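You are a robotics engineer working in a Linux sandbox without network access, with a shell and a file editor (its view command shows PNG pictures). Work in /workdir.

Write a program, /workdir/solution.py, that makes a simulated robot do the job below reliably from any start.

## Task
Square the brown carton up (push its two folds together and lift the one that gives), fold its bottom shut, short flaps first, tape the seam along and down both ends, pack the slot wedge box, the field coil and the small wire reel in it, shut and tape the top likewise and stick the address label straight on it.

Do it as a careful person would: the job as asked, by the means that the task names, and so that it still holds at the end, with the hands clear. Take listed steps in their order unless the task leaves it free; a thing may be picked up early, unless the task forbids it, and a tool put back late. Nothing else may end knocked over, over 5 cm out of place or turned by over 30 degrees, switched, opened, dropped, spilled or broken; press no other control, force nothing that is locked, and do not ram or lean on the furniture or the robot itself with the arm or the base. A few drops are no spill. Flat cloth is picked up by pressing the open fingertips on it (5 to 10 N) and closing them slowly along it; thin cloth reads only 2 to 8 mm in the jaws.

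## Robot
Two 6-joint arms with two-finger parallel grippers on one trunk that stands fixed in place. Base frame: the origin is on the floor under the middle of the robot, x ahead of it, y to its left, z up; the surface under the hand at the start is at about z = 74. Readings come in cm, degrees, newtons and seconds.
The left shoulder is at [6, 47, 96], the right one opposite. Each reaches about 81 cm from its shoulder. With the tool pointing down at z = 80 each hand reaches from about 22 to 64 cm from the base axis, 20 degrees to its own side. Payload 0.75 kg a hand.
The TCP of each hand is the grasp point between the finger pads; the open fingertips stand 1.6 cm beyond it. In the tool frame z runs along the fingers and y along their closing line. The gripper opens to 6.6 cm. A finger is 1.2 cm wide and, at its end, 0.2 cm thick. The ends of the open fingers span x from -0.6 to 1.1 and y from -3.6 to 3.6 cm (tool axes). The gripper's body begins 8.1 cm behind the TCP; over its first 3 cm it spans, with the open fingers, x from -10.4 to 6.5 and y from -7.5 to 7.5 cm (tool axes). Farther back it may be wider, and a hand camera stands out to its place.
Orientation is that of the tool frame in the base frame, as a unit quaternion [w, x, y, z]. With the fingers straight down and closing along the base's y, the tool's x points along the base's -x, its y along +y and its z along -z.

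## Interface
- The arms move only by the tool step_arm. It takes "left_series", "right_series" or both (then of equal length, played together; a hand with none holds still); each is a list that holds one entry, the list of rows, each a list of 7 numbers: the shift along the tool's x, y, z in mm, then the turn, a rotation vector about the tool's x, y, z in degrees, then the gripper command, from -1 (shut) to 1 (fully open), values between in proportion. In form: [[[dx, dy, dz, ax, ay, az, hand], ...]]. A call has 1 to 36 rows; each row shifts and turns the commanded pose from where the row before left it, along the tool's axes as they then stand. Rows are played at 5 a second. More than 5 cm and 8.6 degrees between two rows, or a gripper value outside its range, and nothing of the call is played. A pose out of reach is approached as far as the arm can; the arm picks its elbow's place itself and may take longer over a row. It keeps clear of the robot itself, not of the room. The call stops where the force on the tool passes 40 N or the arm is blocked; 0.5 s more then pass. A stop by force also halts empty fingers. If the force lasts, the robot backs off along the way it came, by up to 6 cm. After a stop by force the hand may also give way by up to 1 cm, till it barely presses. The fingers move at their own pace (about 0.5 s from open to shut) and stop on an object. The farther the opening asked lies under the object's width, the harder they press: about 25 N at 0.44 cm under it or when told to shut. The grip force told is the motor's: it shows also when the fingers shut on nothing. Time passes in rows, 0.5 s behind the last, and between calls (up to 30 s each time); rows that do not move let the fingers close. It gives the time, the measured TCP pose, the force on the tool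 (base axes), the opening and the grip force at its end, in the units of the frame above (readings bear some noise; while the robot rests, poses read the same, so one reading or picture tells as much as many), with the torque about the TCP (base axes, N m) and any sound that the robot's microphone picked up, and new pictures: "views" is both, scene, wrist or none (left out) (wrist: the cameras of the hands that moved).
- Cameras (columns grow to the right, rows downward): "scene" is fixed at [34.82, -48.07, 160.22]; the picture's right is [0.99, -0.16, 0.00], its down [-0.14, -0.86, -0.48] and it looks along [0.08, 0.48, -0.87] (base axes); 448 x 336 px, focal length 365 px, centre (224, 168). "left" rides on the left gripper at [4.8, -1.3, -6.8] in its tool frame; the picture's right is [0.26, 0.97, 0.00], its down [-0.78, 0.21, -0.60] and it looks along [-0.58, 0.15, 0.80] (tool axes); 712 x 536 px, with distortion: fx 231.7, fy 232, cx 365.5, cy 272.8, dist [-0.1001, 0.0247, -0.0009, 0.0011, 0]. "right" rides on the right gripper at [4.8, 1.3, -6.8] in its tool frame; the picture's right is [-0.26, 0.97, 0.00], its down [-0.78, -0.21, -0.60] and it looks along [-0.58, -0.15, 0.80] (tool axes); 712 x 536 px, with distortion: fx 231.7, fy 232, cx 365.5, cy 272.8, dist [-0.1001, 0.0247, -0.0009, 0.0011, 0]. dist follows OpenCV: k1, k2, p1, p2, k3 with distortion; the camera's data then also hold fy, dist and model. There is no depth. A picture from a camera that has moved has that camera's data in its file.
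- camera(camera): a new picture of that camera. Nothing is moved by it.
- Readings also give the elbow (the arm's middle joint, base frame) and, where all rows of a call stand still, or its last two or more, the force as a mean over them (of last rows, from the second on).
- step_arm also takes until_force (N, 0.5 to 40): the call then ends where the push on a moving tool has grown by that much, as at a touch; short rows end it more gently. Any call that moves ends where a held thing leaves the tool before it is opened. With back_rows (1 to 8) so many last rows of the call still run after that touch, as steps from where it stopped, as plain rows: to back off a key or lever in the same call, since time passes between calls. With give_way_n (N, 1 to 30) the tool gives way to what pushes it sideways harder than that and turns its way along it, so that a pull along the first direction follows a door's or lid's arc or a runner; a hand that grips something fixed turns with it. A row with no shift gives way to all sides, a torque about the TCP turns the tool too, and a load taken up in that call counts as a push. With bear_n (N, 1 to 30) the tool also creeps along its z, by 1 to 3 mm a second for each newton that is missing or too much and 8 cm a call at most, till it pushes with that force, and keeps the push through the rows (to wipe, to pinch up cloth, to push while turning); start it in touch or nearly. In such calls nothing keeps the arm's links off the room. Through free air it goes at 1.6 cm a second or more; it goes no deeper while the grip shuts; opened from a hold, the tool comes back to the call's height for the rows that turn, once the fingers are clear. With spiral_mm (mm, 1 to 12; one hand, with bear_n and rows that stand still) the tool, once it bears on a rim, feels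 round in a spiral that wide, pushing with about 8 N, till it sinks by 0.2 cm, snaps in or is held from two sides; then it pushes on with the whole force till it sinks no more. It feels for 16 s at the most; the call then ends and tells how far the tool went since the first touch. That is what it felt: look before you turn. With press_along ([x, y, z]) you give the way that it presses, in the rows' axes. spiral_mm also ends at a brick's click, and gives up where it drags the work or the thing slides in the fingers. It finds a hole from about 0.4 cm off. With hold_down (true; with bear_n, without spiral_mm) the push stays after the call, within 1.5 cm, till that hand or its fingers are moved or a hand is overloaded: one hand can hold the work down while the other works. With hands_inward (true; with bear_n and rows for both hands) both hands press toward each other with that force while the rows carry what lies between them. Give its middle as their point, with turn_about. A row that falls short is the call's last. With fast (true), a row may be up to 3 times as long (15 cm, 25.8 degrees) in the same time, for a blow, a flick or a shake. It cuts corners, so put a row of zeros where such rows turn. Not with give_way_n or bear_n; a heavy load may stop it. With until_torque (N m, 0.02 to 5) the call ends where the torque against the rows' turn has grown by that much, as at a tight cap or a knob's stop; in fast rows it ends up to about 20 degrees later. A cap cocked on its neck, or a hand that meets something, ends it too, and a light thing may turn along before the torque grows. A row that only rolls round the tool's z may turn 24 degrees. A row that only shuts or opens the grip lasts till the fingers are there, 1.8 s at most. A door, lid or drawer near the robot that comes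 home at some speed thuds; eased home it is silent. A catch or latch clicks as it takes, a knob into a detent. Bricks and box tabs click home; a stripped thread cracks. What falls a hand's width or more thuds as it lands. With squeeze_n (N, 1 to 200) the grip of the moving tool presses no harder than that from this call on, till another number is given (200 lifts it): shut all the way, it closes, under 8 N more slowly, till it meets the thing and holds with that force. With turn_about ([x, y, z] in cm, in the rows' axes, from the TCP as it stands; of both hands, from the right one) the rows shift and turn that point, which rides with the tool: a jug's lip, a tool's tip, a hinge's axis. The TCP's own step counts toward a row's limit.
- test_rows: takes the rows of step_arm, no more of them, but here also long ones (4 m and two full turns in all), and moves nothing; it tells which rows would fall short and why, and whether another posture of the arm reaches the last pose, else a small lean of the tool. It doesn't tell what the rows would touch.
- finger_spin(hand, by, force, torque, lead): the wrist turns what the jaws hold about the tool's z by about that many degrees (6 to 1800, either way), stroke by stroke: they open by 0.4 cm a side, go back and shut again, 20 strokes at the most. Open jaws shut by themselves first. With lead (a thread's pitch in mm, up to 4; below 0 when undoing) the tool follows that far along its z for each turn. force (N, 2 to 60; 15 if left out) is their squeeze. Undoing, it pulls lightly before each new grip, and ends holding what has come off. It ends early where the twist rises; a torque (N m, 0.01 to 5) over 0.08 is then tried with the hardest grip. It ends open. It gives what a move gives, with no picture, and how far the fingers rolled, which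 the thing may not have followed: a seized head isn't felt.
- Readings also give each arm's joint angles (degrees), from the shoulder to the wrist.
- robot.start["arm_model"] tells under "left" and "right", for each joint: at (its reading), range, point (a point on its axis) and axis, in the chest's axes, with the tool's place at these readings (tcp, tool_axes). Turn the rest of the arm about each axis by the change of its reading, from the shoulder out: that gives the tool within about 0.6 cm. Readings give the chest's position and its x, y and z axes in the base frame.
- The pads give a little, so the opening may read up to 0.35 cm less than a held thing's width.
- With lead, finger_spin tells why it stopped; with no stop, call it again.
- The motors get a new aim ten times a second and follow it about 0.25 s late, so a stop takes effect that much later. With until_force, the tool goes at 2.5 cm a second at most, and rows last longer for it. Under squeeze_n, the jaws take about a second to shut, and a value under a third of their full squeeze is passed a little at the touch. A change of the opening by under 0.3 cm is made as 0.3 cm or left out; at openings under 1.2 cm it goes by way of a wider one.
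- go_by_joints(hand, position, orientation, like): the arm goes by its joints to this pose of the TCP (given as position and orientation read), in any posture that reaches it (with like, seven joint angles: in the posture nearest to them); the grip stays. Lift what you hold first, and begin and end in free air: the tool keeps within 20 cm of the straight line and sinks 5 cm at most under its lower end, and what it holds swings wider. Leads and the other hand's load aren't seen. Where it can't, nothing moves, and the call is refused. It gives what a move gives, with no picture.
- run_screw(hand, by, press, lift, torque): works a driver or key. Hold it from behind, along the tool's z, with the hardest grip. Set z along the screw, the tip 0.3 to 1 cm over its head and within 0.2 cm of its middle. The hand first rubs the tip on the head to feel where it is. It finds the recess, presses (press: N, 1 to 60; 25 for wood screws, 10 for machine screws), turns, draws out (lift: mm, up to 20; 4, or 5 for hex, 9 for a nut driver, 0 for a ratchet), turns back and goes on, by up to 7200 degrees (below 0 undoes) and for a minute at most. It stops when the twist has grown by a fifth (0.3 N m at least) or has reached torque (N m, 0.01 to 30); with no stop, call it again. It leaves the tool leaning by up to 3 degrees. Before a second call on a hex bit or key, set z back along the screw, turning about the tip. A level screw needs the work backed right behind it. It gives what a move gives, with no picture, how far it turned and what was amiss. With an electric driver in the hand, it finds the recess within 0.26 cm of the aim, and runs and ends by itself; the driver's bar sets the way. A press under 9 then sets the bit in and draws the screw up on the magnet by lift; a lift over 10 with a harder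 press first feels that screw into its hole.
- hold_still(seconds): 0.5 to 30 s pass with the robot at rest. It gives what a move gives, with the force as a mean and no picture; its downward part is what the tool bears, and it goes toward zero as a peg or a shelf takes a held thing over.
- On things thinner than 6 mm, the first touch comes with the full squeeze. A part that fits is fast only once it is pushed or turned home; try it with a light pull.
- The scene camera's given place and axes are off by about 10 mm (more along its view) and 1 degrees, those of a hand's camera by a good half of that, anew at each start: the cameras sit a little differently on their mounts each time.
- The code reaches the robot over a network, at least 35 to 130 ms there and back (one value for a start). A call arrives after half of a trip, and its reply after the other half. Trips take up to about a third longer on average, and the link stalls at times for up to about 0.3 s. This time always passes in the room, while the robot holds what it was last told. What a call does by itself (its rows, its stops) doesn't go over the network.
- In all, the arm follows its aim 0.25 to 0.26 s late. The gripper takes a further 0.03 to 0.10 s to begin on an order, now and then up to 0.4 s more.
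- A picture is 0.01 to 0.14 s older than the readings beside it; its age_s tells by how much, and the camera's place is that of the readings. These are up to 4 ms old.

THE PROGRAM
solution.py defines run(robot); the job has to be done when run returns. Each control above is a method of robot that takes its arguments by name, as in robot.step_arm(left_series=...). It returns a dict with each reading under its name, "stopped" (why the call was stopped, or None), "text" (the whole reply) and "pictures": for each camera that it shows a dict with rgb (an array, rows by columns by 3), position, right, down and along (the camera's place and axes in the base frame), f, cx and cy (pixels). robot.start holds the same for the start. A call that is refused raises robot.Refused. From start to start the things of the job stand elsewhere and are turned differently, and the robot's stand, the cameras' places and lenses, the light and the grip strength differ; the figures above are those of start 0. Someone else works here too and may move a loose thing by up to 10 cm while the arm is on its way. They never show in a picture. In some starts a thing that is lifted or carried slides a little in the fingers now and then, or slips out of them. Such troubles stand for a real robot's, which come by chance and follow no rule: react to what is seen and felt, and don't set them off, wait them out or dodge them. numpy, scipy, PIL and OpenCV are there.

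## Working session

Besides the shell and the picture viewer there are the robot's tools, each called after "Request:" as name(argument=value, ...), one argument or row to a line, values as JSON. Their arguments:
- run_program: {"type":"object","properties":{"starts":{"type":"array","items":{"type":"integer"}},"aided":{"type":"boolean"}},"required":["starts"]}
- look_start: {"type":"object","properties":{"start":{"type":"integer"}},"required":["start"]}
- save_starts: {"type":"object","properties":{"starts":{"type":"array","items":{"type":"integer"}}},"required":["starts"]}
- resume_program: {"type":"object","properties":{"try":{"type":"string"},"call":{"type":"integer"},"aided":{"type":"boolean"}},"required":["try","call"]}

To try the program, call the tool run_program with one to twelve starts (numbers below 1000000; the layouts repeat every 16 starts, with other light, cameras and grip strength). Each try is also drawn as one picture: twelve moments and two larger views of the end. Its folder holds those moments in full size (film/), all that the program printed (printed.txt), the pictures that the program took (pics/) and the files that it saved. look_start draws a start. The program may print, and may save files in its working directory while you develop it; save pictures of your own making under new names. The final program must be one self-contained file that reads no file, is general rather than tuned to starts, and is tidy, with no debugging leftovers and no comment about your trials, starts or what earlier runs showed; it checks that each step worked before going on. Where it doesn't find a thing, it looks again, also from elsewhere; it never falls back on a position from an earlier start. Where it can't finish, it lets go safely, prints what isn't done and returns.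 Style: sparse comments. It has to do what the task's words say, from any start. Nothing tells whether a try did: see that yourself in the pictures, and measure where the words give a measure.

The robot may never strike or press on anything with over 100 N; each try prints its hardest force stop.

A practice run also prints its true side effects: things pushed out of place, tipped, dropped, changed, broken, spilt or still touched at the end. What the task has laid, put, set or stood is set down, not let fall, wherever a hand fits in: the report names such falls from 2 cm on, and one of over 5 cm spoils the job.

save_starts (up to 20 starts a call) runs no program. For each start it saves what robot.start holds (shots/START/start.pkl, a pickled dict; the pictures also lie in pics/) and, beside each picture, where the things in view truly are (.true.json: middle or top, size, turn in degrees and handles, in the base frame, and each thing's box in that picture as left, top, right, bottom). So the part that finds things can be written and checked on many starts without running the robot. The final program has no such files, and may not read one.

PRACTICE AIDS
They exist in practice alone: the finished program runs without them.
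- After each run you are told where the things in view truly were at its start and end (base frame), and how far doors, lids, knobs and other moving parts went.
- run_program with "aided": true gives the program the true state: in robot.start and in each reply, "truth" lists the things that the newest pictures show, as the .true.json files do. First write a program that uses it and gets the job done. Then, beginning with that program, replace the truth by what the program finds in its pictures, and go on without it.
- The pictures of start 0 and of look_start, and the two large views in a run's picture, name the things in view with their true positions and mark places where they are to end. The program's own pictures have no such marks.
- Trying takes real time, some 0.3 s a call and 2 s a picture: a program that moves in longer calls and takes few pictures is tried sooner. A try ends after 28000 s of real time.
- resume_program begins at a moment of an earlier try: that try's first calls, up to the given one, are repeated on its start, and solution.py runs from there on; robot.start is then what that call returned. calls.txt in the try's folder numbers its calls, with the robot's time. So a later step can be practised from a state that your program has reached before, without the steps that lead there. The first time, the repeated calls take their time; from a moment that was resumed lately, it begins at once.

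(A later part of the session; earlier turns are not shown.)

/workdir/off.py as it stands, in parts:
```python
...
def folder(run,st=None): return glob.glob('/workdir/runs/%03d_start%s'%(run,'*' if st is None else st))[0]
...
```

```bash
cd /workdir && cat core.py
```

```text
import re
import numpy as np
import cv2
from scipy.linalg import block_diag
from scipy.spatial.transform import Rotation

HANDS = ("left", "right")
X, Y, Z = np.eye(3)
DOWN = np.diag([-1.0, 1.0, -1.0])


class Failed(Exception):
    pass


# ---------------------------------------------------------------- geometry

def vec(*a):
    return np.array(a, float)


def cos(degrees):
    return np.cos(np.radians(degrees))


def sin(degrees):
    return np.sin(np.radians(degrees))


def unit(v):
    v = np.asarray(v, float)
    return v / np.linalg.norm(v)


def rot(axis, degrees):
    return Rotation.from_rotvec(unit(axis) * degrees, degrees=True).as_matrix()


def rotvec(R):
    return Rotation.from_matrix(R).as_rotvec(degrees=True)


def from_rotvec(v):
    return Rotation.from_rotvec(v, degrees=True).as_matrix()


def heading(v):
    return np.degrees(np.arctan2(v[1], v[0]))


def wrap(a, period=360.0):
    return (a + period / 2) % period - period / 2


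def tool(z, y):
    """Tool axes with the fingers along z, closing as nearly as possible along y."""
    z = unit(z)
    y = unit(y - z * np.dot(y, z))
    return np.column_stack([np.cross(y, z), y, z])


class Pose:
    """A place and axes; for a hand also the force it is to push with there."""

    def __init__(self, p=(0, 0, 0), R=np.eye(3), push=(0, 0, 0)):
        self.p, self.R, self.push = np.array(p, float), np.array(R, float), np.array(push, float)

    def pushing(self, force):
        return Pose(self.p, self.R, force)

    def __matmul__(self, o):
        if isinstance(o, Pose):
            return Pose(self.p + self.R @ o.p, self.R @ o.R)
        return self.p + np.asarray(o, float) @ self.R.T

    def __add__(self, shift):
        return Pose(self.p + shift, self.R, self.push)

    def __sub__(self, shift):
        return Pose(self.p - shift, self.R, self.push)

    def inv(self):
        return Pose(-self.R.T @ self.p, self.R.T)

    def back(self, cm):
        return self + self.R[:, 2] * -cm

    def turned(self, axis, degrees, about=None):
        about = self.p if about is None else about
        Q = rot(axis, degrees)
        return Pose(about + Q @ (self.p - about), Q @ self.R, self.push)

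    def toward(self, o, t):
        return Pose(self.p + t * (o.p - self.p), self.R @ from_rotvec(t * rotvec(self.R.T @ o.R)),
                    self.push + t * (o.push - self.push))

    def gap(self, o):
        return np.linalg.norm(o.p - self.p), np.linalg.norm(rotvec(self.R.T @ o.R))


def slipped(pose, slip, pivot):
    Q = from_rotvec(slip[3:])
    return Pose(pivot + slip[:3] + Q @ (pose.p - pivot), Q @ pose.R, pose.push)


# ---------------------------------------------------------------- arms

UPPER, UPPER_BEND, FORE, HAND_LEN = 30.59, 11.2, 30.0, 20.0
LIMITS = np.array([[-175, 175], [-104, 70], [2, 178], [-175, 175], [-105, 126], [-175, 175]], float)


def side(hand):
    return 1 if hand == "left" else -1


def shoulder(hand):
    return vec(6, 47 * side(hand), 96)


def joints_for(hand, pose, near=None):
    """Joint angles that reach the pose: those next to `near`, else with the wrist bent the usual way."""
    s = -side(hand)
    w = pose.p - HAND_LEN * pose.R[:, 2] - shoulder(hand)
    d = np.linalg.norm(w)
    if d > UPPER + FORE - 0.05:
        return None
    az = heading(w)
    slope = np.degrees(np.arctan2(np.hypot(w[0], w[1]), w[2]))
    a = np.degrees(np.arccos(np.clip((UPPER ** 2 + d * d - FORE ** 2) / (2 * UPPER * d), -1, 1)))
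    b = np.degrees(np.arccos(np.clip((FORE ** 2 + d * d - UPPER ** 2) / (2 * FORE * d), -1, 1)))
    q2 = slope - a - UPPER_BEND
    M = (rot(Z, az) @ rot(Y, slope + b)).T @ pose.R
    bend = np.degrees(np.arccos(np.clip(M[2, 2], -1, 1)))
    r1, r2 = heading(M[:, 2]), np.degrees(np.arctan2(M[2, 1], -M[2, 0]))
    both = [vec(s * az, q2, slope + b - q2, wrap(s * r1 + k), m * bend, wrap(s * r2 + k))
            for k, m in ((0, 1), (180, -1))]
    if near is None:
        return both[0]
    for q in both:
        q[[3, 5]] = near[[3, 5]] + wrap(q[[3, 5]] - near[[3, 5]])
    return min(both, key=lambda q: np.abs(q - near)[3:].sum())


def arm_frames(hand, q):
    """Tool pose, and each joint's axis and a point on it."""
    s = -side(hand)
    R1 = rot(Z, s * q[0])
    elbow = shoulder(hand) + UPPER * (R1 @ rot(Y, q[1] + UPPER_BEND))[:, 2]
    R3 = R1 @ rot(Y, q[1] + q[2])
    wrist = elbow + FORE * R3[:, 2]
    R5 = R3 @ rot(Z, s * q[3]) @ rot(Y, q[4])
    axes = np.array([s * Z, R1[:, 1], R1[:, 1], s * R3[:, 2], R5[:, 1], s * R5[:, 2]])
    points = np.array([shoulder(hand), shoulder(hand), elbow, wrist, wrist, wrist])
    return Pose(wrist + HAND_LEN * R5[:, 2], R5 @ rot(Z, s * q[5])), axes, points


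def joint_room(q):
    return -99.0 if q is None else float(np.minimum(q - LIMITS[:, 0], LIMITS[:, 1] - q).min())


def within_reach(hand, pose, point):
    """The pose, leaned toward the shoulder about that point of the tool where the arm is too short for it."""
    pivot = pose @ point
    axis = np.cross(pose.back(HAND_LEN).p - pivot, shoulder(hand) - pivot)
    for degrees in np.arange(0, 30, 0.5):
        leaned = pose.turned(axis, degrees, pivot)
        if np.linalg.norm(leaned.back(HAND_LEN).p - shoulder(hand)) < 59.8 and joints_for(hand, leaned)[1] < 68.5:
            return leaned
    return pose


def swing(hand, q0, goal):
    """Poses from the joints q0 to the goal: the TCP goes straight while the wrist joints turn evenly."""
    q1 = joints_for(hand, goal)
    if joint_room(q1) < 0:
        raise Failed(f"the {hand} hand cannot reach {np.round(goal.p)}")
    p0, way = arm_frames(hand, q0)[0].p, []
    for t in np.linspace(0, 1, 13)[1:-1]:
        q = q0 + t * (q1 - q0)
        for _ in range(6):
            pose, axes, points = arm_frames(hand, q)
            J = np.radians(np.cross(axes[:3], pose.p - points[:3]).T)
            q[:3] += np.linalg.solve(J.T @ J + 0.003 * np.eye(3), J.T @ (p0 + t * (goal.p - p0) - pose.p))
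            q[2] = max(q[2], 22)
        way.append(arm_frames(hand, q)[0])
    return way + [goal]


def grip_for(width):
    return float(np.clip(width / 3.3 - 1, -1, 1))


TIP = vec(0.3, 0, 1.6)
STICTION = vec(0.17, 0.62, 0.45, 0.17, 0.15, 0.13)
SAG = vec(0, 0.020, 0.023, 0.04, 0.035, 0.03)
GIVE = vec(0.787, 0.2, 0.2, 0.743, 0.35, 1.5) / 100


def command_for(hand, q, drift, push=(0, 0, 0), load=None):
    """The pose to ask for so that the soft joints, moving the ways in `drift`, come to rest at q."""
    pose, axes, points = arm_frames(hand, q)
    lever = np.einsum("ij,ij->i", axes, np.cross(pose @ vec(-1.5, 0, -11) - points, -Z))
    torque = np.einsum("ij,ij->i", axes, np.cross(pose @ (TIP if load is None else load[2]) - points, push))
    if load is not None:
        torque += np.einsum("ij,ij->i", axes, np.cross(pose @ load[1] - points, load[0] * Z))
    return arm_frames(hand, q + STICTION * drift - SAG * lever + GIVE * torque)[0]


def turning(axes, arms):
    """What turns about the axes do to a point at the end of the arms."""
    return np.vstack([np.radians(np.cross(axes, arms)).T, axes.T])


class Errors:
    """What the readings hide: the scene camera's place and, per arm, its joints' zeros, its seat and its camera."""
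    AT = {"left": 6, "right": 24}

    def __init__(self):
        arm = [0.7, 0.7, 0.7, 4, 2, 4] + [0.5, 0.5, 0.4, 0.6, 0.6, 0.8] + [0.5] * 6
        self.mean, self.spread = np.zeros(42), np.diag(vec(0.7, 0.7, 1, 0.7, 0.7, 0.7, *arm, *arm) ** 2)

    def on_tool(self, hand, q):
        pose, axes, points = arm_frames(hand, q)
        effect = np.zeros((6, 42))
        effect[:, self.AT[hand]:][:, :12] = np.hstack([turning(axes, pose.p - points), np.eye(6, 3),
                                                       turning(np.eye(3), pose.p - shoulder(hand))])
        return effect

    def on_camera(self, hand, pose, eye):
        effect = np.zeros((6, 42))
        effect[:, self.AT[hand] + 12:][:, :6] = np.hstack([np.eye(6, 3) @ pose.R, turning(pose.R.T, pose.p - eye)])
        return effect


class Rig:
    """Turns true poses into rows, making up for the readings' errors and the joints' sag and friction."""

    def __init__(self, robot):
        self.robot, self.last, self.errors = robot, robot.start, Errors()
        self.grip, self.heard = {h: 1.0 for h in HANDS}, []
        self.drift = {h: np.zeros(6) for h in HANDS}
        self.load = {h: None for h in HANDS}
        self.wanted = {h: self.read(h) for h in HANDS}
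        self.asked = {h: command_for(h, self.joints(h), 0) for h in HANDS}

    def read(self, hand):
        w, x, y, z = self.last[hand + "_orientation"]
        return Pose(self.last[hand + "_position"], Rotation.from_quat([x, y, z, w]).as_matrix())

    def joints(self, hand):
        return np.delete(np.array(self.last[hand + "_joint angles"], float), 2)

    def width(self, hand):
        return self.last[hand + "_gripper_width"]

    def truly(self, hand, pose):
        return slipped(pose, self.errors.on_tool(hand, self.joints(hand)) @ self.errors.mean, pose.p)

    def at(self, hand):
        return self.truly(hand, self.read(hand))

    def aim(self, hand):
        return self.truly(hand, self.wanted[hand])

    def touching(self, hand):
        """Where the hand has come to rest on something; further moves and pushes count from there."""
        self.wanted[hand] = self.read(hand).pushing(self.wanted[hand].push)
        return self.at(hand)

    def reachable(self, hand, pose):
        return within_reach(hand, pose, 0 * Z if self.load[hand] is None else self.load[hand][2])

    def as_read(self, hand, pose, near=None):
        """The reading at which the hand is truly at the pose, and its joints."""
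        q = joints_for(hand, self.reachable(hand, pose), near)
        for _ in range(2):
            if q is None:
                raise Failed(f"the {hand} hand cannot reach {np.round(pose.p)}")
            read = self.reachable(hand, slipped(pose, -self.errors.on_tool(hand, q) @ self.errors.mean, pose.p))
            q = joints_for(hand, read, q)
        return read, q

    def call(self, name, **kw):
        self.last = getattr(self.robot, name)(**kw)
        self.heard += re.findall("rip|snap", "".join(re.findall("heard:.*", self.last["text"])))
        return self.last

    def move(self, **kw):
        """Play waypoints (left=..., right=...): each a Pose, a grip value or (Pose, grip)."""
        ways = {}
        for h in [h for h in HANDS if h in kw]:
            items, ways[h] = kw.pop(h), []
            pose, grip, q = self.wanted[h], self.grip[h], self.joints(h)
            for item in items if isinstance(items, list) else [items]:
                for part in item if isinstance(item, tuple) else (item,):
                    if isinstance(part, Pose):
                        pose, q = self.as_read(h, part, q)
                    else:
                        grip = part
                ways[h].append((pose, grip))
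        return self.follow(ways, **kw)

    def follow(self, ways, speed=12.0, spin=32.0, rest=0, **kw):
        now = {h: (self.wanted[h], self.grip[h]) for h in ways}
        steps = {h: [] for h in ways}
        for i in range(max(map(len, ways.values()))):
            goal, n = {h: w[min(i, len(w) - 1)] for h, w in ways.items()}, 1
            for h in ways:
                cm, deg = now[h][0].gap(goal[h][0])
                newtons = np.linalg.norm(goal[h][0].push - now[h][0].push)
                n = max(n, int(np.ceil(max(cm * 5 / speed, deg * 5 / spin, newtons / 5) - 1e-6)))
            for h in ways:
                steps[h] += [(now[h][0].toward(goal[h][0], (k + 1) / n), goal[h][1]) for k in range(n)]
            now = goal
        rows = {h: self.compensate(h, steps[h] + [now[h]] * rest) for h in ways}
        total = len(next(iter(rows.values())))
        size = int(np.ceil(total / np.ceil(total / 36)))
        return all(self.play({h: r[i:i + size] for h, r in rows.items()}, **kw) for i in range(0, total, size))

    def wanted_joints(self, hand):
        q = joints_for(hand, self.wanted[hand], self.joints(hand))
        return self.joints(hand) if q is None else q

    def compensate(self, hand, steps):
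        q, drift, asked, out = self.wanted_joints(hand), self.drift[hand], self.asked[hand], []
        for pose, grip in steps:
            pose = self.reachable(hand, pose)
            new = joints_for(hand, pose, q)
            if joint_room(new) < 0:
                raise Failed(f"the {hand} hand cannot reach {np.round(pose.p)}")
            drift = np.clip(drift + (new - q) / 0.12, -1, 1)
            q, want = new, command_for(hand, new, drift, pose.push, self.load[hand])
            cm, deg = asked.gap(want)
            asked = asked.toward(want, 1 / max(1, cm / 4.95, deg / 8.5))
            out.append((asked, grip, pose, drift))
        return out

    def play(self, rows, **kw):
        for h, chunk in rows.items():
            poses = [self.asked[h]] + [row[0] for row in chunk]
            shifts = [a.inv() @ b for a, b in zip(poses, poses[1:])]
            kw[h + "_series"] = [[[float(v) for v in (*(10 * d.p), *rotvec(d.R), row[1])]
                                  for d, row in zip(shifts, chunk)]]
        reply = self.call("step_arm", views="none", **kw)
        cut = bool(reply["stopped"]) or "commanded pose" in reply["text"] or "out of reach" in reply["text"]
        for h, chunk in rows.items():
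            self.asked[h], self.grip[h], self.wanted[h], self.drift[h] = chunk[-1]
        if cut:
            self.learn(*rows, gain=1)
        return not cut

    def learn(self, *hands, gain=0.8):
        """In free air: take what is left of the error into the idea of the commanded pose."""
        for h in hands:
            q = joints_for(h, self.read(h), self.joints(h))
            q = self.joints(h) if q is None else q
            self.asked[h] = self.asked[h].toward(command_for(h, q, self.drift[h], load=self.load[h]), gain)
            self.wanted[h] = self.read(h)

    def settle(self, hands, tol):
        goals = {h: self.wanted[h] for h in hands}
        self.learn(*hands)
        for _ in range(3 if tol else 0):
            off = {h: [(g, self.grip[h])] for h, g in goals.items()
                   if self.read(h).gap(g)[0] > tol or self.read(h).gap(g)[1] > 5 * tol}
            if not off:
                break
            self.follow(off)
            self.learn(*off)

    def go(self, tol=None, **kw):
        """A move through free air; with tol, repeated until the readings are that near the goal."""
        done = self.move(**kw)
        self.settle([h for h in HANDS if h in kw], tol)
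        return done

    def travel(self, grip=None, tol=None, speed=20, **goals):
        """A free move that may turn the hands far."""
        ways = {h: [(pose, self.grip[h] if grip is None else grip)
                    for pose in swing(h, self.wanted_joints(h), self.as_read(h, goal)[0])] for h, goal in goals.items()}
        done = self.follow(ways, speed=speed, spin=38)
        self.settle(list(goals), tol)
        return done


# ---------------------------------------------------------------- cameras

class View:
    """One picture with its lens and place."""

    def __init__(self, pic):
        self.rgb = np.asarray(pic["rgb"])
        U, _, V = np.linalg.svd(np.column_stack([pic["right"], pic["down"], pic["along"]]))
        self.pose = Pose(pic["position"], U @ V)
        self.K = np.array([[pic["f"], 0, pic["cx"]], [0, pic.get("fy", pic["f"]), pic["cy"]], [0, 0, 1.0]])
        self.dist = np.array(pic.get("dist", np.zeros(5)), float)

    def project(self, points):
        c = self.pose.inv() @ points
        depth = np.maximum(c[..., 2], 1e-3)
        x, y = c[..., 0] / depth, c[..., 1] / depth
        k1, k2, p1, p2, k3 = self.dist
        r = np.minimum(x * x + y * y, 9.0)
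        s = 1 + r * (k1 + r * (k2 + r * k3))
        xd = x * s + 2 * p1 * x * y + p2 * (r + 2 * x * x)
        yd = y * s + p1 * (r + 2 * y * y) + 2 * p2 * x * y
        return np.stack([self.K[0, 2] + self.K[0, 0] * xd, self.K[1, 2] + self.K[1, 1] * yd], -1)

    def rays(self, pixels):
        pixels = np.asarray(pixels, float)
        xy = cv2.undistortPointsIter(pixels.reshape(-1, 1, 2), self.K, self.dist, None, None,
                                     (cv2.TERM_CRITERIA_COUNT, 25, 0)).reshape(-1, 2)
        d = np.column_stack([xy, np.ones(len(xy))]) @ self.pose.R.T
        return (d / np.linalg.norm(d, axis=1, keepdims=True)).reshape(pixels.shape[:-1] + (3,))

    def on_level(self, pixels, z):
        d = self.rays(pixels)
        return self.pose.p + d * ((z - self.pose.p[2]) / d[..., 2:])

    def sample(self, points, image=None):
        uv = np.clip(self.project(points), -1e4, 1e4).astype(np.float32)
        return cv2.remap(self.rgb if image is None else image, uv[..., 0], uv[..., 1], cv2.INTER_LINEAR)
```

```bash
cd /workdir && cat harness.py exp_full.py assemble.py off.py; for s in 53 57 59 52; do echo "=== $s"; awk '/== label|label ==|STAGE label/{f=1} f' runs/087_start$s/log.txt | head -5; done; grep -n "label" runs/087_start53/log.txt | head
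```

```text
"""Runs job steps with logging and checkpoints."""
from dev import *
from job import *
import traceback
DRY='dry' in sys.argv[0]
def overlay(s,model,v):
    im=np.ascontiguousarray(s.rgb.copy())
    for faces,col,hid in model(v):
        L=Outline(s,faces,.6)
        if not len(L.t): continue
        sh,f,seen=L.match(s,col,.45,hid)
        for u,a,b in zip(L.uv,f,seen): cv2.circle(im,(int(round(u[0])),int(round(u[1]))),1,(0,255,0) if a else (255,0,0) if b else (0,128,255),-1)
    return im if im.shape[1]<700 else im[::-1,::-1]
class Dev(Job):
    def note(s,text,*cams):
        for c in cams or ('scene',): s.shot(c)
        T=s.robot.fresh; c=T.get('brown carton') or {}
        print('   ~',text,'#%d'%s.robot.n,s.robot.angles(),'lag',*[f1(s.aim(h).p-s.at(h).p) for h in HANDS],s.extra(text),flush=True)
    def extra(s,text):
        T=s.robot.fresh
        if s.load['right'] is not None and 'blue tape gun' in T:
            t=T['blue tape gun']; G=s.at('right')@s.held.inv(); c=vec(*t['centre']); a=G.R@vec(-9.4,-1.67,0); b=vec(*t['handles'][0])-c
            R=from_rotvec(np.degrees(np.cross(unit(a),unit(b))))@G.R; B=s.true_top()
            return 'ROLLER read %s true %s tq %.1f'%(f1(s.top.inv()@(G@ROLLER)),f1(B.inv()@(c+R@ROLLER)),np.dot(s.last['right_wrist_torque'],B.R[:,1]))
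        if text in('release','packed'): return 'GOODS '+' '.join('%s %s/%.0f'%(k[:5],f1(s.true_top().inv()@vec(*t['centre'])+10.3*Z),t['tilt']) for k,t in T.items() if k[:2] in('sl','fi','sm'))
        if 'address label' in T and text in('peeled','aligned','pressed','reared','done'):
            t=T['address label']; B=s.true_top(); return 'LABEL %s yaw %.0f tilt %.0f z %s'%(f1(B.inv()@vec(*t['centre'])),wrap(t['yaw']+90-heading(B.R[:,0]),180),t['tilt'],t.get('foot_top_z'))
        return ''
    def true_top(s):
        T=s.robot.truth
        if 'left wall' not in T or 'right wall' not in T: return s.top
        l,r=vec(*T['left wall']['centre']),vec(*T['right wall']['centre']); c=(l+r)/2; a=s.box[2]+wrap(heading(l-r)-s.box[2],180)
        return Pose((c[0],c[1],s.top.p[2]),rot(Z,a))
    def shot(s,camera,pic=None):
        sh=super().shot(camera,pic); sh.n=s.robot.n; sh.cam=camera
        if pic is None: pickle.dump(dict(errors=s.errors,white=s.white),open('e%03d.pkl'%sh.n,'wb'))
        return sh
    def true_of(s,fit):
        T=s.robot.truth; v=fit.values
        if len(v)==8 and 'left wall' in T: B=s.true_top(); return 'TRUE %s %s'%(f1([*B.p[:2],heading(B.R[:,0])%360]),s.robot.angles().split('|')[0])
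        if len(v)==3 or (len(v)==4 and v[3] in (0,1)):
            k=min(T,key=lambda k: np.hypot(*(vec(*T[k]['centre'][:2])-v[:2])) if 'centre' in T[k] and 'yaw' in T[k] else 99,default=None)
            if k: return 'TRUE %s %s %.0f'%(k[:9],f1(T[k]['centre'][:2]),T[k]['yaw'])
        if len(v)==4 and 'left wall' in T and 'right wall' in T:
            l,r=vec(*T['left wall']['centre']),vec(*T['right wall']['centre']); return 'TRUE mid %s %.0f %s'%(f1((l+r)/2),90+wrap(heading(l-r)-90,180),s.robot.angles().split('|')[0])
        return ''
    def report(s,fit,model):
        name=getattr(model,'__name__','?').replace('<lambda>','box')
        print('   FIT',name,[x.n for x in fit.shots],f1(fit.values),'grade %.2f'%fit.grade,fit.grades.tolist(),'surprise %.0f'%fit.surprise,s.true_of(fit),flush=True)
        if not DRY:
            ims=[cv2.resize(np.ascontiguousarray(overlay(x,model,fit.values)),(534,402),interpolation=cv2.INTER_AREA) for x in fit.shots]
            cv2.imwrite('fit%03d_%s.jpg'%(s.robot.n,name),np.hstack(ims)[...,::-1])
class Dry(Dev):
    def survey(s):
        Dev.survey(s); import json; T={}
        for d in glob.glob('/workdir/shots/*'):
            if int(d.split('/')[-1])%16==int(sys.argv[1])%16: T.update({t['name']:t for c in ('scene','left','right') for t in json.load(open(d+f'/pics/000_{c}.true.json'))['things']})
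        at=lambda k,a=0: vec(*T[k]['centre'][:2],T[k]['yaw']+a)
        s.feeder=at('address label',90); s.board=at('packing board',90)
        if 'blue tape gun' in T: s.gun=s.gun_home=at('blue tape gun')
        s.goods={k:np.r_[at(k[4:]),0] for k in s.goods}
    def see_gun_in_hand(s): s.hold_gun((offset(vec(0,0,0,0,float(os.environ.get('PIV',0)),0))@GRIP.inv()).inv())
    def peel_label(s):
        import job; F=job.Fit
        job.Fit=lambda *a,**k: type('F',(),dict(grade=1,values=np.zeros(6)))
        try: return Dev.peel_label(s)
        finally: job.Fit=F
    def see_box(s,*f,**k): pass
    def pinched(s): return True
    def taped(s): Dev.taped(s); return True
    def in_carton(s,*a): Dev.in_carton(s,*a); return True
    def width(s,h): return {'take_gun':2.2,'gun_lost':2.2,'release':3,'pack_one':4,'holding':4,'carry':4}.get(sys._getframe(1).f_code.co_name,Dev.width(s,h))
    def note(s,*a): pass
    def learn_mount(s,*a): pass
    def report(s,*a): pass
    def find(s,shots,model,guess,*a,**k): g=np.atleast_2d(np.array(guess,float)); return g[len(g)*3//4].copy()
def drive(robot,steps,resume=None,cls=None):
    cls=cls or Dev
    if not DRY: sys.stdout=open('log.txt','w')
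    if DRY: cls=type('D',(Dry,cls),{}) if cls is not Dev else Dry
    if resume is None: spy=Spy(robot); job=cls(spy)
    else:
        d=pickle.load(open(glob.glob('/workdir/runs/%s*/ck_%s.pkl'%resume)[0],'rb'))
        spy=Spy(robot,d['n']); job=cls.__new__(cls); job.__dict__.update(d['rig']); job.robot=spy; job.heard=[]; spy.truth={**d['truth'],**spy.truth}
        if DRY: robot.load(job.last); robot.n=spy.n; robot.P=dict(job.wanted); job.asked=dict(job.wanted); print('resume at call',spy.n,file=sys.stderr)
    for name in steps:
        tag=name+('2' if job.lower and name!='turn_over' else '')
        print('>>',tag,flush=True); t=time.process_time()
        try: getattr(job,name)()
        except (Failed,robot.Refused) as e:
            print('FAILED',name,e,traceback.format_exc().split('\n')[-7:-1] if DRY else '',file=sys.stderr if DRY else sys.stdout); break
        print('   cpu %.1f'%(time.process_time()-t),end=' '); ck(job,tag)
    sys.stdout.flush(); return job
from harness import *
ALL=['survey','make_room','square_up','stand_up','set_in_place','fold','tape','turn_over','stand_up','pack','fold','tape','label']
def run(robot): drive(robot, ALL)
"""Builds solution.py from core.py, vis.py and job.py."""
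import re, sys
core, vis, job = (open('/workdir/%s.py' % n).read() for n in ('core', 'vis', 'job'))
head = '''"""Squares a flat carton up, shuts and tapes its bottom, packs it, shuts and tapes its top and labels it.

Lengths are in cm, angles in degrees and forces in N; poses are in the base frame.
"""
import re
from copy import copy
from itertools import product

import cv2
import numpy as np
from scipy.linalg import block_diag
from scipy.spatial.transform import Rotation

'''
core = core[core.index('HANDS = '):]
vis = '# ' + '-' * 64 + ' seeing\n\n' + vis[vis.index('TABLE, LABEL_HEIGHT'):]
job = '# ' + '-' * 64 + ' the job\n\n' + job[job.index('EYE = '):]
body = '\n\n\n'.join(p.strip('\n') for p in (core, vis, job)) + '\n'
body = re.sub(r'\n\n    def (note|report)\(self[^\n]*\n        pass', '', body)
body = re.sub(r'\n +self\.(note|report)\([^\n]*', '', body)
tail = '''

def run(robot):
    job = Job(robot)
    stages = [("find the things", job.survey),
              ("square the carton up", job.make_room, job.square_up, job.stand_up),
              ("fold the bottom shut", job.fold),
              ("tape the bottom", job.tape),
              ("turn the carton over", job.turn_over, job.stand_up),
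              ("pack the goods", job.pack),
              ("fold the top shut", job.fold),
              ("tape the top", job.tape),
              ("stick the label on", job.label)]
    for i, (what, *steps) in enumerate(stages):
        try:
            for step in steps:
                step()
        except Exception as trouble:
            print(f"Stopped because {trouble}. Not done: " + ", ".join(stage[0] for stage in stages[i:]) + ".")
            try:
                job.let_go()
            except Exception as more:
                print(f"The hands are not clear because {more}.")
            return
        print("Done:", what)
'''
out = head + body + tail
assert 'note(' not in out and 'report(' not in out
open(sys.argv[1] if len(sys.argv) > 1 else '/workdir/solution.py', 'w').write(out); compile(out, 'solution', 'exec'); print(out.count('\n'), 'lines')
"""offline access to a run's shots"""
from harness import *
def folder(run,st=None): return glob.glob('/workdir/runs/%03d_start%s'%(run,'*' if st is None else st))[0]
def load(run,st,n,errors=None):
    d=folder(run,st); f=glob.glob(d+'/p%03d_*.pkl'%n)[0]; cam=f.split('_')[-1][:-4]; p=pickle.load(open(f,'rb')); e=pickle.load(open(d+'/e%03d.pkl'%n,'rb'))
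    j=Job.__new__(Job); j.last=p['read']; j.errors=errors or e['errors']; j.white=e['white']
    s=j.shot(cam,p['pic']); s.cam=cam; s.n=n; s.job=j; s.truth={t['name'].replace('brown carton ',''):t for t in p['read'].get('truth',[])}; return s
def state(run,st,name):
    d=pickle.load(open(folder(run,st)+'/ck_%s.pkl'%name,'rb')); j=Job.__new__(Job); j.__dict__.update(d['rig']); j.truth=d['truth']; return j
def over(S,model,v,cols=3,sc=.75): show([cv2.resize(np.ascontiguousarray(overlay(s,model,v)),(int(712*sc),int(536*sc)),interpolation=cv2.INTER_AREA) for s in S],cols)
def film(run,st,ns,cols=4,w=400):
    ims=[]
    for n in ns:
        f=glob.glob(folder(run,st)+'/p%03d_*.pkl'%n)[0]; im=pickle.load(open(f,'rb'))['pic']['rgb']; im=im if im.shape[1]<700 else im[::-1,::-1]
        im=cv2.resize(np.ascontiguousarray(im),(w,w*3//4),interpolation=cv2.INTER_AREA); cv2.putText(im,str(n),(4,16),0,.55,(255,255,0),2); ims.append(im)
    show(ims,cols)
=== 53
=== 57
=== 59
=== 52
310:>> label2
354:FAILED label the label is not straight 
```

```bash
cd /workdir && for s in 53 57 59 52 61; do echo "=== $s"; awk '/>> label2/{f=1} f' runs/087_start$s/log.txt | grep -E "~|FIT|FAILED|stopped" | cut -c1-230 | sed 's/~ \([a-z]*\) \(#[0-9]*\).*lag/~ \1 \2 lag/'; done
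```

```text
=== 53
   FIT feeder [339, 340] [37.0 -31.9 -11.8] grade 0.93 [[246, 266], [251, 270]] surprise 2 TRUE address l [36.5 -31.8] -102
   FIT feeder [342, 343] [37.0 -31.8 -11.7] grade 0.84 [[233, 265], [215, 268]] surprise 1 TRUE address l [36.5 -31.8] -102
   ~ pinch #347 lag [-0.1 0.1 -0.3] [0.0 0.0 0.0] 
   ~ shut #349 lag [-0.1 0.2 -0.3] [-0.3 0.1 -0.5] 
   ~ peeled #352 lag [-0.1 0.2 -0.4] [0.0 0.0 0.0] LABEL [-18.3 19.6 9.3] yaw 20 tilt 56 z [89.5, 97.8]
   FIT box [356, 357] [1.2 -0.1 0.1 -2.0 10.0 -11.5] grade 0.84 [[22, 26], [44, 53]] surprise 1 
   ~ aligned #361 lag [-0.0 0.0 -0.1] [0.0 0.0 0.0] LABEL [1.2 3.4 5.1] yaw 16 tilt 35 z [86.8, 92.3]
   ~ pressed #368 lag [-0.2 0.0 -0.9] [-0.0 0.0 0.1] LABEL [0.6 3.2 1.2] yaw 15 tilt 13 z [84.5, 86.7]
   ~ reared #374 lag [-0.4 -0.0 -0.7] [-0.1 0.0 -0.0] LABEL [0.8 3.3 0.1] yaw 15 tilt 1 z [84.4, 84.6]
   FIT box [385, 386] [33.1 -8.6 -16.8] grade 1.00 [[56, 56], [56, 56]] surprise 0 TRUE address l [32.7 -8.5] -107
   ~ done #388 lag [0.0 0.0 0.0] [-0.1 -0.1 -0.3] LABEL [0.7 3.3 0.1] yaw 15 tilt 0 z [84.4, 84.5]
FAILED label the label is not straight 
=== 57
   FIT feeder [404, 405] [35.2 -30.9 33.0] grade 0.56 [[109, 324], [215, 256]] surprise 2 TRUE address l [35.3 -31.1] -56
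   FIT feeder [407, 408] [35.3 -31.0 34.6] grade 0.63 [[140, 310], [213, 248]] surprise 3 TRUE address l [35.3 -31.1] -56
   ~ pinch #412 lag [-0.1 0.1 -0.3] [0.0 0.0 0.0] 
   ~ shut #414 lag [-0.1 0.1 -0.3] [-0.1 -0.1 -0.2] 
   ~ peeled #417 lag [-0.1 0.2 -0.4] [0.0 0.0 0.0] LABEL [-14.8 17.8 9.8] yaw 67 tilt 57 z [90.0, 98.3]
   FIT box [421, 422] [0.7 0.3 -0.0 -0.3 10.1 -12.0] grade 0.82 [[18, 26], [41, 46]] surprise 0 
   ~ aligned #426 lag [-0.0 0.0 -0.0] [0.0 0.0 0.0] LABEL [1.0 3.5 5.2] yaw 16 tilt 35 z [86.9, 92.4]
   ~ pressed #433 lag [0.0 0.0 -0.8] [-0.1 -0.0 -0.2] LABEL [0.4 3.2 1.0] yaw 16 tilt 8 z [84.5, 86.4]
   ~ reared #439 lag [-0.2 -0.1 -0.7] [0.0 0.0 0.0] LABEL [0.5 3.2 0.9] yaw 16 tilt 10 z [84.4, 86.2]
   FIT box [452, 453] [33.5 -8.2 -17.0] grade 0.93 [[17, 21], [47, 48]] surprise 0 TRUE address l [33.4 -8.4] -107
   ~ done #455 lag [0.0 0.0 0.0] [-0.0 -0.2 -0.8] LABEL [0.5 3.3 0.1] yaw 16 tilt 0 z [84.4, 84.5]
FAILED label the label is not straight 
=== 59
   FIT feeder [350, 351] [37.1 -32.5 -11.5] grade 0.94 [[247, 267], [252, 266]] surprise 2 TRUE address l [37.2 -32.2] -101
   FIT feeder [353, 354] [37.1 -32.5 -11.1] grade 0.90 [[249, 267], [223, 256]] surprise 1 TRUE address l [37.2 -32.2] -101
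   ~ pinch #358 lag [-0.1 0.1 -0.3] [0.0 0.0 0.0] 
   ~ shut #360 lag [-0.0 0.1 -0.3] [-0.1 0.0 -0.5] 
   ~ peeled #363 lag [-0.1 0.1 -0.3] [0.0 0.0 0.0] LABEL [-19.0 19.0 9.3] yaw 24 tilt 57 z [89.5, 97.8]
   FIT box [367, 368] [1.3 -0.8 -0.5 -3.2 8.5 -13.4] grade 0.92 [[24, 24], [46, 52]] surprise 1 
   ~ aligned #371 lag [-0.0 0.0 0.0] [0.0 0.0 0.0] LABEL [1.4 2.4 5.7] yaw 18 tilt 36 z [87.4, 92.9]
   ~ pressed #377 lag [-0.2 0.1 -0.9] [-0.0 0.2 0.1] LABEL [0.5 2.4 1.2] yaw 18 tilt 15 z [84.4, 86.8]
   ~ reared #386 lag [-0.2 0.0 -0.9] [-0.2 0.1 -0.1] LABEL [0.8 2.5 0.1] yaw 17 tilt 0 z [84.4, 84.5]
   FIT box [399, 400] [33.8 -8.2 -16.9] grade 1.00 [[56, 56], [56, 56]] surprise 1 TRUE address l [34.1 -8.0] -107
   ~ done #402 lag [0.0 0.0 0.0] [-0.1 -0.1 -0.1] LABEL [0.8 2.4 0.1] yaw 18 tilt 0 z [84.4, 84.5]
FAILED label the label is not straight 
=== 52
   FIT feeder [354, 355] [33.8 -30.2 -9.6] grade 0.88 [[226, 254], [240, 276]] surprise 5 TRUE address l [33.4 -30.9] -100
   FIT feeder [357, 358] [33.8 -30.1 -9.4] grade 0.78 [[210, 254], [202, 272]] surprise 1 TRUE address l [33.4 -30.9] -100
   ~ pinch #361 lag [-0.1 0.1 -0.3] [0.0 0.0 0.0] 
   ~ shut #363 lag [-0.1 0.1 -0.3] [-0.2 0.1 -0.6] 
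   ~ peeled #366 lag [-0.1 0.1 -0.4] [0.0 0.0 0.0] LABEL [-15.1 19.5 9.4] yaw 24 tilt 58 z [89.6, 97.9]
   FIT box [370, 371] [-0.3 0.2 -0.1 -0.8 0.5 -1.1] grade 0.99 [[46, 47], [41, 41]] surprise 0 
   ~ aligned #375 lag [-0.0 0.0 -0.0] [0.0 0.0 0.0] LABEL [-0.4 3.2 4.5] yaw 2 tilt 35 z [86.2, 91.7]
   ~ pressed #381 lag [-0.1 0.0 -0.7] [0.1 -0.1 -0.2] LABEL [-0.8 3.2 0.8] yaw 1 tilt 0 z [84.5, 86.0]
   ~ reared #388 lag [-0.0 0.1 -0.6] [0.0 0.0 0.0] LABEL [-0.7 3.2 0.8] yaw 1 tilt 9 z [84.4, 86.0]
   FIT box [401, 402] [34.3 -8.9 -32.2] grade 0.97 [[42, 43], [46, 48]] surprise 1 TRUE address l [33.9 -9.8] -123
   ~ done #404 lag [0.0 0.0 0.0] [0.0 -0.2 -0.5] LABEL [-0.6 3.3 0.1] yaw 1 tilt 0 z [84.4, 84.6]
=== 61
   FIT feeder [376, 377] [33.5 -30.2 13.4] grade 0.89 [[258, 304], [225, 240]] surprise 1 TRUE address l [34.0 -30.5] -77
   FIT feeder [379, 380] [33.5 -30.2 13.4] grade 0.77 [[254, 306], [209, 296]] surprise 0 TRUE address l [34.0 -30.5] -77
   ~ pinch #384 lag [-0.1 0.1 -0.3] [0.0 0.0 0.0] 
   ~ shut #386 lag [-0.1 0.1 -0.3] [-0.2 -0.2 -0.5] 
   ~ peeled #389 lag [-0.1 0.1 -0.4] [0.0 0.0 0.0] LABEL [-14.2 18.6 9.2] yaw 47 tilt 57 z [89.5, 97.7]
   FIT box [393, 394] [-0.3 -0.4 -0.0 -2.4 -0.3 -3.3] grade 0.98 [[27, 27], [36, 37]] surprise 0 
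   ~ aligned #398 lag [-0.0 0.0 -0.0] [0.0 0.0 0.0] LABEL [-0.5 3.0 5.0] yaw 3 tilt 35 z [86.7, 92.1]
   ~ pressed #404 lag [-0.1 0.0 -1.2] [-0.0 0.1 -0.1] LABEL [-1.1 2.9 0.9] yaw 4 tilt 2 z [84.5, 86.1]
   ~ reared #410 lag [-0.3 -0.0 -1.0] [-0.0 -0.1 -0.0] LABEL [-1.0 2.9 0.1] yaw 4 tilt 1 z [84.4, 84.6]
   FIT box [422, 423] [34.7 -9.1 -29.4] grade 1.00 [[56, 56], [56, 56]] surprise 0 TRUE address l [35.2 -9.4] -119
   ~ done #425 lag [0.0 0.0 0.0] [-0.0 -0.1 -0.3] LABEL [-1.1 2.9 0.1] yaw 4 tilt 0 z [84.4, 84.5]
```

```bash
cd /workdir && awk '/>> pack2/{f=1} f' runs/087_start54/log.txt | grep -E "~|FIT|FAILED|stopped|>>" | cut -c1-260 | sed 's/~ \([a-z]*\) \(#[0-9]*\).*lag/~ \1 \2 lag/'
```

```text
>> pack2
   FIT box [188, 189, 190] [33.3 -0.8 88.8 -2.4 0.5 3.7 0.7 -1.1] grade 0.83 [[286, 301], [53, 92], [145, 187]] surprise 6 TRUE [33.8 -0.8 88.4]  
   FIT box [196, 197, 198] [35.9 -5.3 146.9 -3.1 0.2 -0.8 0.5 -0.5] grade 0.81 [[158, 164], [69, 96], [70, 108]] surprise 2 TRUE [36.0 -5.3 147.4]  
   ~ spread #202 lag [0.7 0.7 -0.4] [-0.3 -0.2 -0.7] 
   FIT box [204, 205, 206] [35.6 -5.3 146.6 -2.3 0.2 -15.8 -0.6 -17.3] grade 0.89 [[232, 239], [60, 79], [194, 227]] surprise 2 TRUE [36.0 -5.3 146.8] batf=-16 frtf=-16.2 
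   FIT box [210, 211] [41.6 33.7 -99.6 0.0] grade 0.99 [[74, 76], [62, 62]] surprise 1 TRUE slot wedg [41.9 33.3] -100
   FIT box [217, 218] [35.7 -5.4 146.1 -4.5 -0.6 -15.2 -2.1 -16.7] grade 0.93 [[242, 251], [209, 234]] surprise 1 TRUE [36.0 -5.3 146.8] batf=-16 frtf=-16.2 
   ~ release #222 lag [0.2 0.5 -1.2] [-0.1 -0.0 -0.0] GOODS slot  [1.1 3.1 6.5]/93 field [10.8 -45.5 2.1]/0 small [6.5 -36.6 2.4]/0
   FIT box [227, 228] [51.3 37.0 -99.8 0.0] grade 1.00 [[38, 38], [37, 37]] surprise 1 TRUE field coi [51.5 36.6] -100
   FIT box [235, 236] [34.0 -5.6 143.1 -4.3 -0.0 -15.3 -1.6 -15.5] grade 0.91 [[221, 232], [182, 212]] surprise 0 TRUE [34.2 -5.6 144.2] batf=-15.8 frtf=-16.1 
   ~ release #239 lag [-1.1 0.3 -1.6] [-0.1 -0.1 0.0] GOODS slot  [1.2 2.8 4.0]/90 field [-4.0 3.4 3.6]/6 small [6.6 -35.4 2.4]/0
   FIT box [242, 243] [33.6 -5.3 142.8 -4.4 0.3 -15.2 -3.4 -15.8] grade 0.91 [[199, 210], [180, 207]] surprise 0 TRUE [33.8 -5.3 143.6] batf=-15.8 frtf=-16.1 
   ~ release #247 lag [-0.5 0.6 -1.6] [-0.1 -0.0 0.1] GOODS slot  [1.3 2.8 4.0]/89 field [-4.3 4.6 3.6]/6 small [6.8 -35.4 2.4]/0
   FIT box [250, 251] [33.0 -5.0 141.0 -4.4 -0.4 -15.3 -3.4 -14.3] grade 0.89 [[187, 197], [174, 208]] surprise 0 TRUE [33.2 -5.0 141.8] batf=-15.8 frtf=-16.1 
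   ~ release #254 lag [-0.2 0.1 -0.4] [-0.1 -0.0 0.1] GOODS slot  [2.0 2.6 4.3]/74 field [-3.3 3.0 2.4]/5 small [6.4 -35.4 2.4]/0
   FIT box [259, 260] [49.7 27.2 -98.5 0.0] grade 0.88 [[39, 50], [49, 50]] surprise 0 TRUE small wir [49.9 26.9] -100
   FIT box [266, 267] [32.9 -4.9 141.1 -4.5 -0.5 -15.1 -4.2 -15.7] grade 0.92 [[181, 187], [159, 181]] surprise 0 TRUE [33.1 -4.9 141.8] batf=-15.8 frtf=-16.1 
   ~ release #271 lag [-0.4 0.5 -1.5] [-0.1 -0.0 0.1] GOODS slot  [2.3 2.7 4.3]/72 field [-3.4 3.0 2.2]/0 small [-2.4 -3.1 4.3]/17
>> fold2
   FIT box [275, 276, 277] [32.7 -5.0 141.6 -3.3 -0.5 -17.4 -0.9 -17.0] grade 0.86 [[121, 132], [71, 81], [69, 92]] surprise 1 TRUE [32.8 -5.0 142.2] batf=-15.8 frtf=-16.1 
   FIT box [283, 284, 285] [34.6 -5.7 145.2 -3.3 -0.6 -13.2 -0.9 -12.4] grade 0.82 [[143, 170], [62, 72], [73, 97]] surprise 2 TRUE [34.8 -5.7 145.9] batf=-11.5 frtf=-11.7 
   FIT box [287, 288, 289] [34.6 -5.8 144.8 -3.5 -0.7 -11.6 -1.9 -12.4] grade 0.84 [[117, 129], [149, 177], [49, 71]] surprise 1 TRUE [34.8 -5.7 145.9] batf=-11.5 frtf=-11.7 
   ~ in #292 lag [-0.2 0.4 -1.8] [-0.3 0.2 -0.3] 
#293 mv t=410.3 | L[27.8 -1.8 83.9] F[1 -2 1] w5.5 | R[42.1 -10.8 82.7] F[-6 -5 -0] w4.0 stopped in row 2 (right hand): the held thing left the tool; the commanded pose is now the measured one
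#295 mv t=413.6 | L[27.5 -1.5 84.0] F[1 -2 1] w5.3 | R[43.0 -11.5 82.8] F[-4 -4 -1] w0.9 stopped in row 2 (right hand): the held thing left the tool; the commanded pose is now the measured one
   ~ creased #296 lag [0.0 0.0 0.0] [0.0 0.0 0.0] 
   FIT box [300, 301, 302] [34.3 -5.6 145.0 -2.6 90.0 -10.3 90.0 -12.3] grade 0.89 [[198, 204], [204, 258], [185, 194]] surprise 1 TRUE [34.5 -5.6 145.3] batf=-11.5 frtf=-11.7 letf=61.2 ritf=91.4 
#305 mv t=424.8 | L[43.6 3.2 87.1] F[-3 4 -2] w6.6 | R[31.3 -10.5 87.2] F[7 9 -6] w6.6 stopped in row 9 (left hand): the arm was blocked (hand on something outside); the commanded pose is now the measured one
   ~ long #306 lag [0.0 0.0 0.0] [0.0 0.0 0.0] 
#307 mv t=426.9 | L[44.4 3.1 88.3] F[-10 10 1] w6.6 | R[31.5 -9.9 88.2] F[-2 -4 3] w6.6 stopped in row 8 (left hand): the arm was blocked (hand on something outside); the commanded pose is now the measured one
   FIT box [308, 309, 310] [36.3 -3.0 144.4 -3.5 90.0 3.3 90.0 -4.2] grade 0.86 [[272, 302], [163, 214], [131, 140]] surprise 3 TRUE [36.5 -2.9 144.7] batf=7.6 frtf=-4.2 letf=61.1 ritf=91.4 
   FIT box [312, 313, 314] [36.3 -3.0 144.4 -3.1 90.0 1.7 90.0 -6.8] grade 0.90 [[255, 261], [197, 245], [191, 207]] surprise 1 TRUE [36.5 -2.9 144.7] frtf=-6.5 letf=61.1 ritf=91.4 
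#316 mv t=434.3 | L[45.5 6.1 87.1] F[-0 3 -5] w6.6 | R[33.3 -7.7 87.3] F[6 8 -4] w6.6 stopped in row 8 (left hand): the arm was blocked (hand on something outside); the commanded pose is now the measured one
   ~ long #317 lag [0.0 0.0 0.0] [0.0 0.0 0.0] 
#318 mv t=436.4 | L[46.2 5.9 89.1] F[-12 10 0] w6.6 | R[33.5 -7.2 88.2] F[-3 -5 2] w6.6 stopped in row 8 (left hand): the arm was blocked (hand on something outside); the commanded pose is now the measured one
   FIT box [319, 320, 321] [38.3 -0.2 144.6 -3.2 90.0 2.0 90.0 -1.9] grade 0.88 [[247, 273], [170, 212], [149, 160]] surprise 2 TRUE [38.5 -0.1 144.7] batf=6.9 letf=61.1 ritf=91.4 
   FIT box [323, 324, 325] [38.3 -0.2 144.6 -2.9 90.0 2.2 90.0 -5.9] grade 0.90 [[235, 251], [203, 244], [218, 230]] surprise 1 TRUE [38.5 -0.1 144.7] frtf=-6 letf=61.1 ritf=91.4 
#327 mv t=443.7 | L[46.9 9.1 87.8] F[-9 7 -2] w6.6 | R[35.3 -4.9 87.1] F[6 10 -5] w6.6 stopped in row 8 (left hand): the arm was blocked (hand on something outside); the commanded pose is now the measured one
   ~ long #328 lag [0.0 0.0 0.0] [0.0 0.0 0.0] 
#329 mv t=445.8 | L[47.8 9.2 88.1] F[-9 7 1] w6.6 | R[35.5 -4.3 88.3] F[-5 -7 2] w6.6 stopped in row 8 (left hand): the arm was blocked (hand on something outside); the commanded pose is now the measured one
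   FIT box [330, 331, 332] [40.5 2.7 144.7 -3.2 90.0 1.8 90.0 -2.0] grade 0.89 [[267, 292], [171, 207], [149, 158]] surprise 2 TRUE [40.6 2.7 144.9] batf=7.2 frtf=-3 letf=61.1 ritf=91.3 
FAILED fold the flaps did not fold 
```

```bash
cd /workdir && python3 - <<'EOF'
from off import *
import cv2
ims=[]
for st,n in ((53,357),(57,422),(59,368),(52,371)):
    f=glob.glob(folder(87,st)+'/fit%03d_*.jpg'%n)[0]; ims.append(cv2.imread(f))
cv2.imwrite('tmp/a.png',np.vstack([np.hstack(ims[:2]),np.hstack(ims[2:])])[:, :])
EOF
grep -n "def label_at" -A14 vis.py; grep -n "class Fit" -A60 vis.py
```

```text
343:def label_at(frame):
344-    return posed(frame, ([plate(-5, 5, -3, 3, 0)], "white", "hidden"))
345-
346-
347-# ---------------------------------------------------------------- looking
348-
349-class Eyes(Rig):
350-    def __init__(self, robot):
351-        super().__init__(robot)
352-        self.white = {}
353-
354-    def shot(self, camera, pic=None):
355-        pic = pic or self.robot.camera(camera=camera)["pictures"][camera]
356-        if camera == "scene":
357-            shot = Shot(pic, self.white.get(camera), np.eye(6, 42), np.full(6, 0.02))
206:class Fit:
207-    """A model laid on some shots. Kept, it also teaches the calibration."""
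208-
209-    def __init__(self, errors, shots, model, values, doubt, expected=None, reach=2.0):
210-        self.errors, self.shots = errors, shots
211-        self.effect = np.vstack([s.effect for s in shots])
212-        self.slips = self.effect @ errors.mean
213-        self.spread = self.effect @ errors.spread @ self.effect.T + np.diag(np.concatenate([s.play for s in shots]) ** 2)
214-        self.values, self.grades, self.left = refine(shots, model, values, values if expected is None else expected,
215-                                                     doubt, self.slips, self.spread, reach)
216-        self.change = np.concatenate([s.slip for s in shots]) - self.slips
217-        self.surprise = self.change @ np.linalg.solve(self.spread, self.change)
218-        self.count = self.grades[:, 0].sum()
219-        self.grade = self.count / max(self.grades[:, 1].sum(), 1)
220-        self.clearest = np.max(self.grades[:, 0] / np.maximum(self.grades[:, 1], 40))
221-
222-    def keep(self):
223-        gain = self.errors.spread @ self.effect.T @ np.linalg.inv(self.spread)
224-        self.errors.mean = self.errors.mean + gain @ self.change
225-        self.errors.spread = self.errors.spread - gain @ (self.spread - self.left) @ gain.T
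226-        return self.values
227-
228-
229-# ---------------------------------------------------------------- shapes
230-
231-LONG, WIDE, HIGH, FLAP = 10.67, 7.67, 5.06, 7.6
232-
233-
234-def placed(values, z=0.0):
235-    return Pose((values[0], values[1], z), rot(Z, values[2]))
236-
237-
238-def cuboid(lo, hi):
239-    c = np.array([[x, y, z] for x in (lo[0], hi[0]) for y in (lo[1], hi[1]) for z in (lo[2], hi[2])])
240-    return [c[list(i)] for i in ((0, 1, 3, 2), (4, 5, 7, 6), (0, 1, 5, 4), (2, 3, 7, 6), (0, 2, 6, 4), (1, 3, 7, 5))]
241-
242-
243-def tube(skew, upper, lower):
244-    """Faces of the carton about its middle: x along it, z through it. Flaps (+x, +y, -x, -y): degrees inward."""
245-    long, wide = 10.5 * X + 0.3 * rot(Z, -skew)[:, 0], 7.5 * rot(Z, -skew)[:, 1] + 0.3 * Y
246-    ring = [long - wide, long + wide, wide - long, -long - wide]
247-    faces = []
248-    for i in range(4):
249-        a, b, high = ring[i], ring[(i + 1) % 4], HIGH if i % 2 else HIGH - 0.38
250-        faces.append(np.array([a - high * Z, b - high * Z, b + high * Z, a + high * Z]))
251-        along = unit(b - a)
252-        a, b = a + 0.45 * along, b - 0.45 * along
253-        for up, angles in ((Z, upper), (-Z, lower)):
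254-            out = FLAP * (cos(angles[i]) * up + sin(angles[i]) * np.cross(Z, along))
255-            faces.append(np.array([a, b, b + out, a + out]) + high * up)
256-    return faces
257-
258-
259-def fingers(pose, width):
260-    faces = []
261-    for s in (-1, 1):
262-        tip, root = [[vec(0.3 + x * (0.56 + 0.23 * d), s * (width / 2 + y * d), 1.6 - d)
263-                      for x, y in ((-1, 0.06), (1, 0.06), (1, 0.39), (-1, 0.39))] for d in (0.01, 3)]
264-        faces += [pose @ np.array([tip[i - 1], tip[i], root[i], root[i - 1]]) for i in range(4)]
265-    return lambda v: [(faces, "dark", "none")]
266-
```

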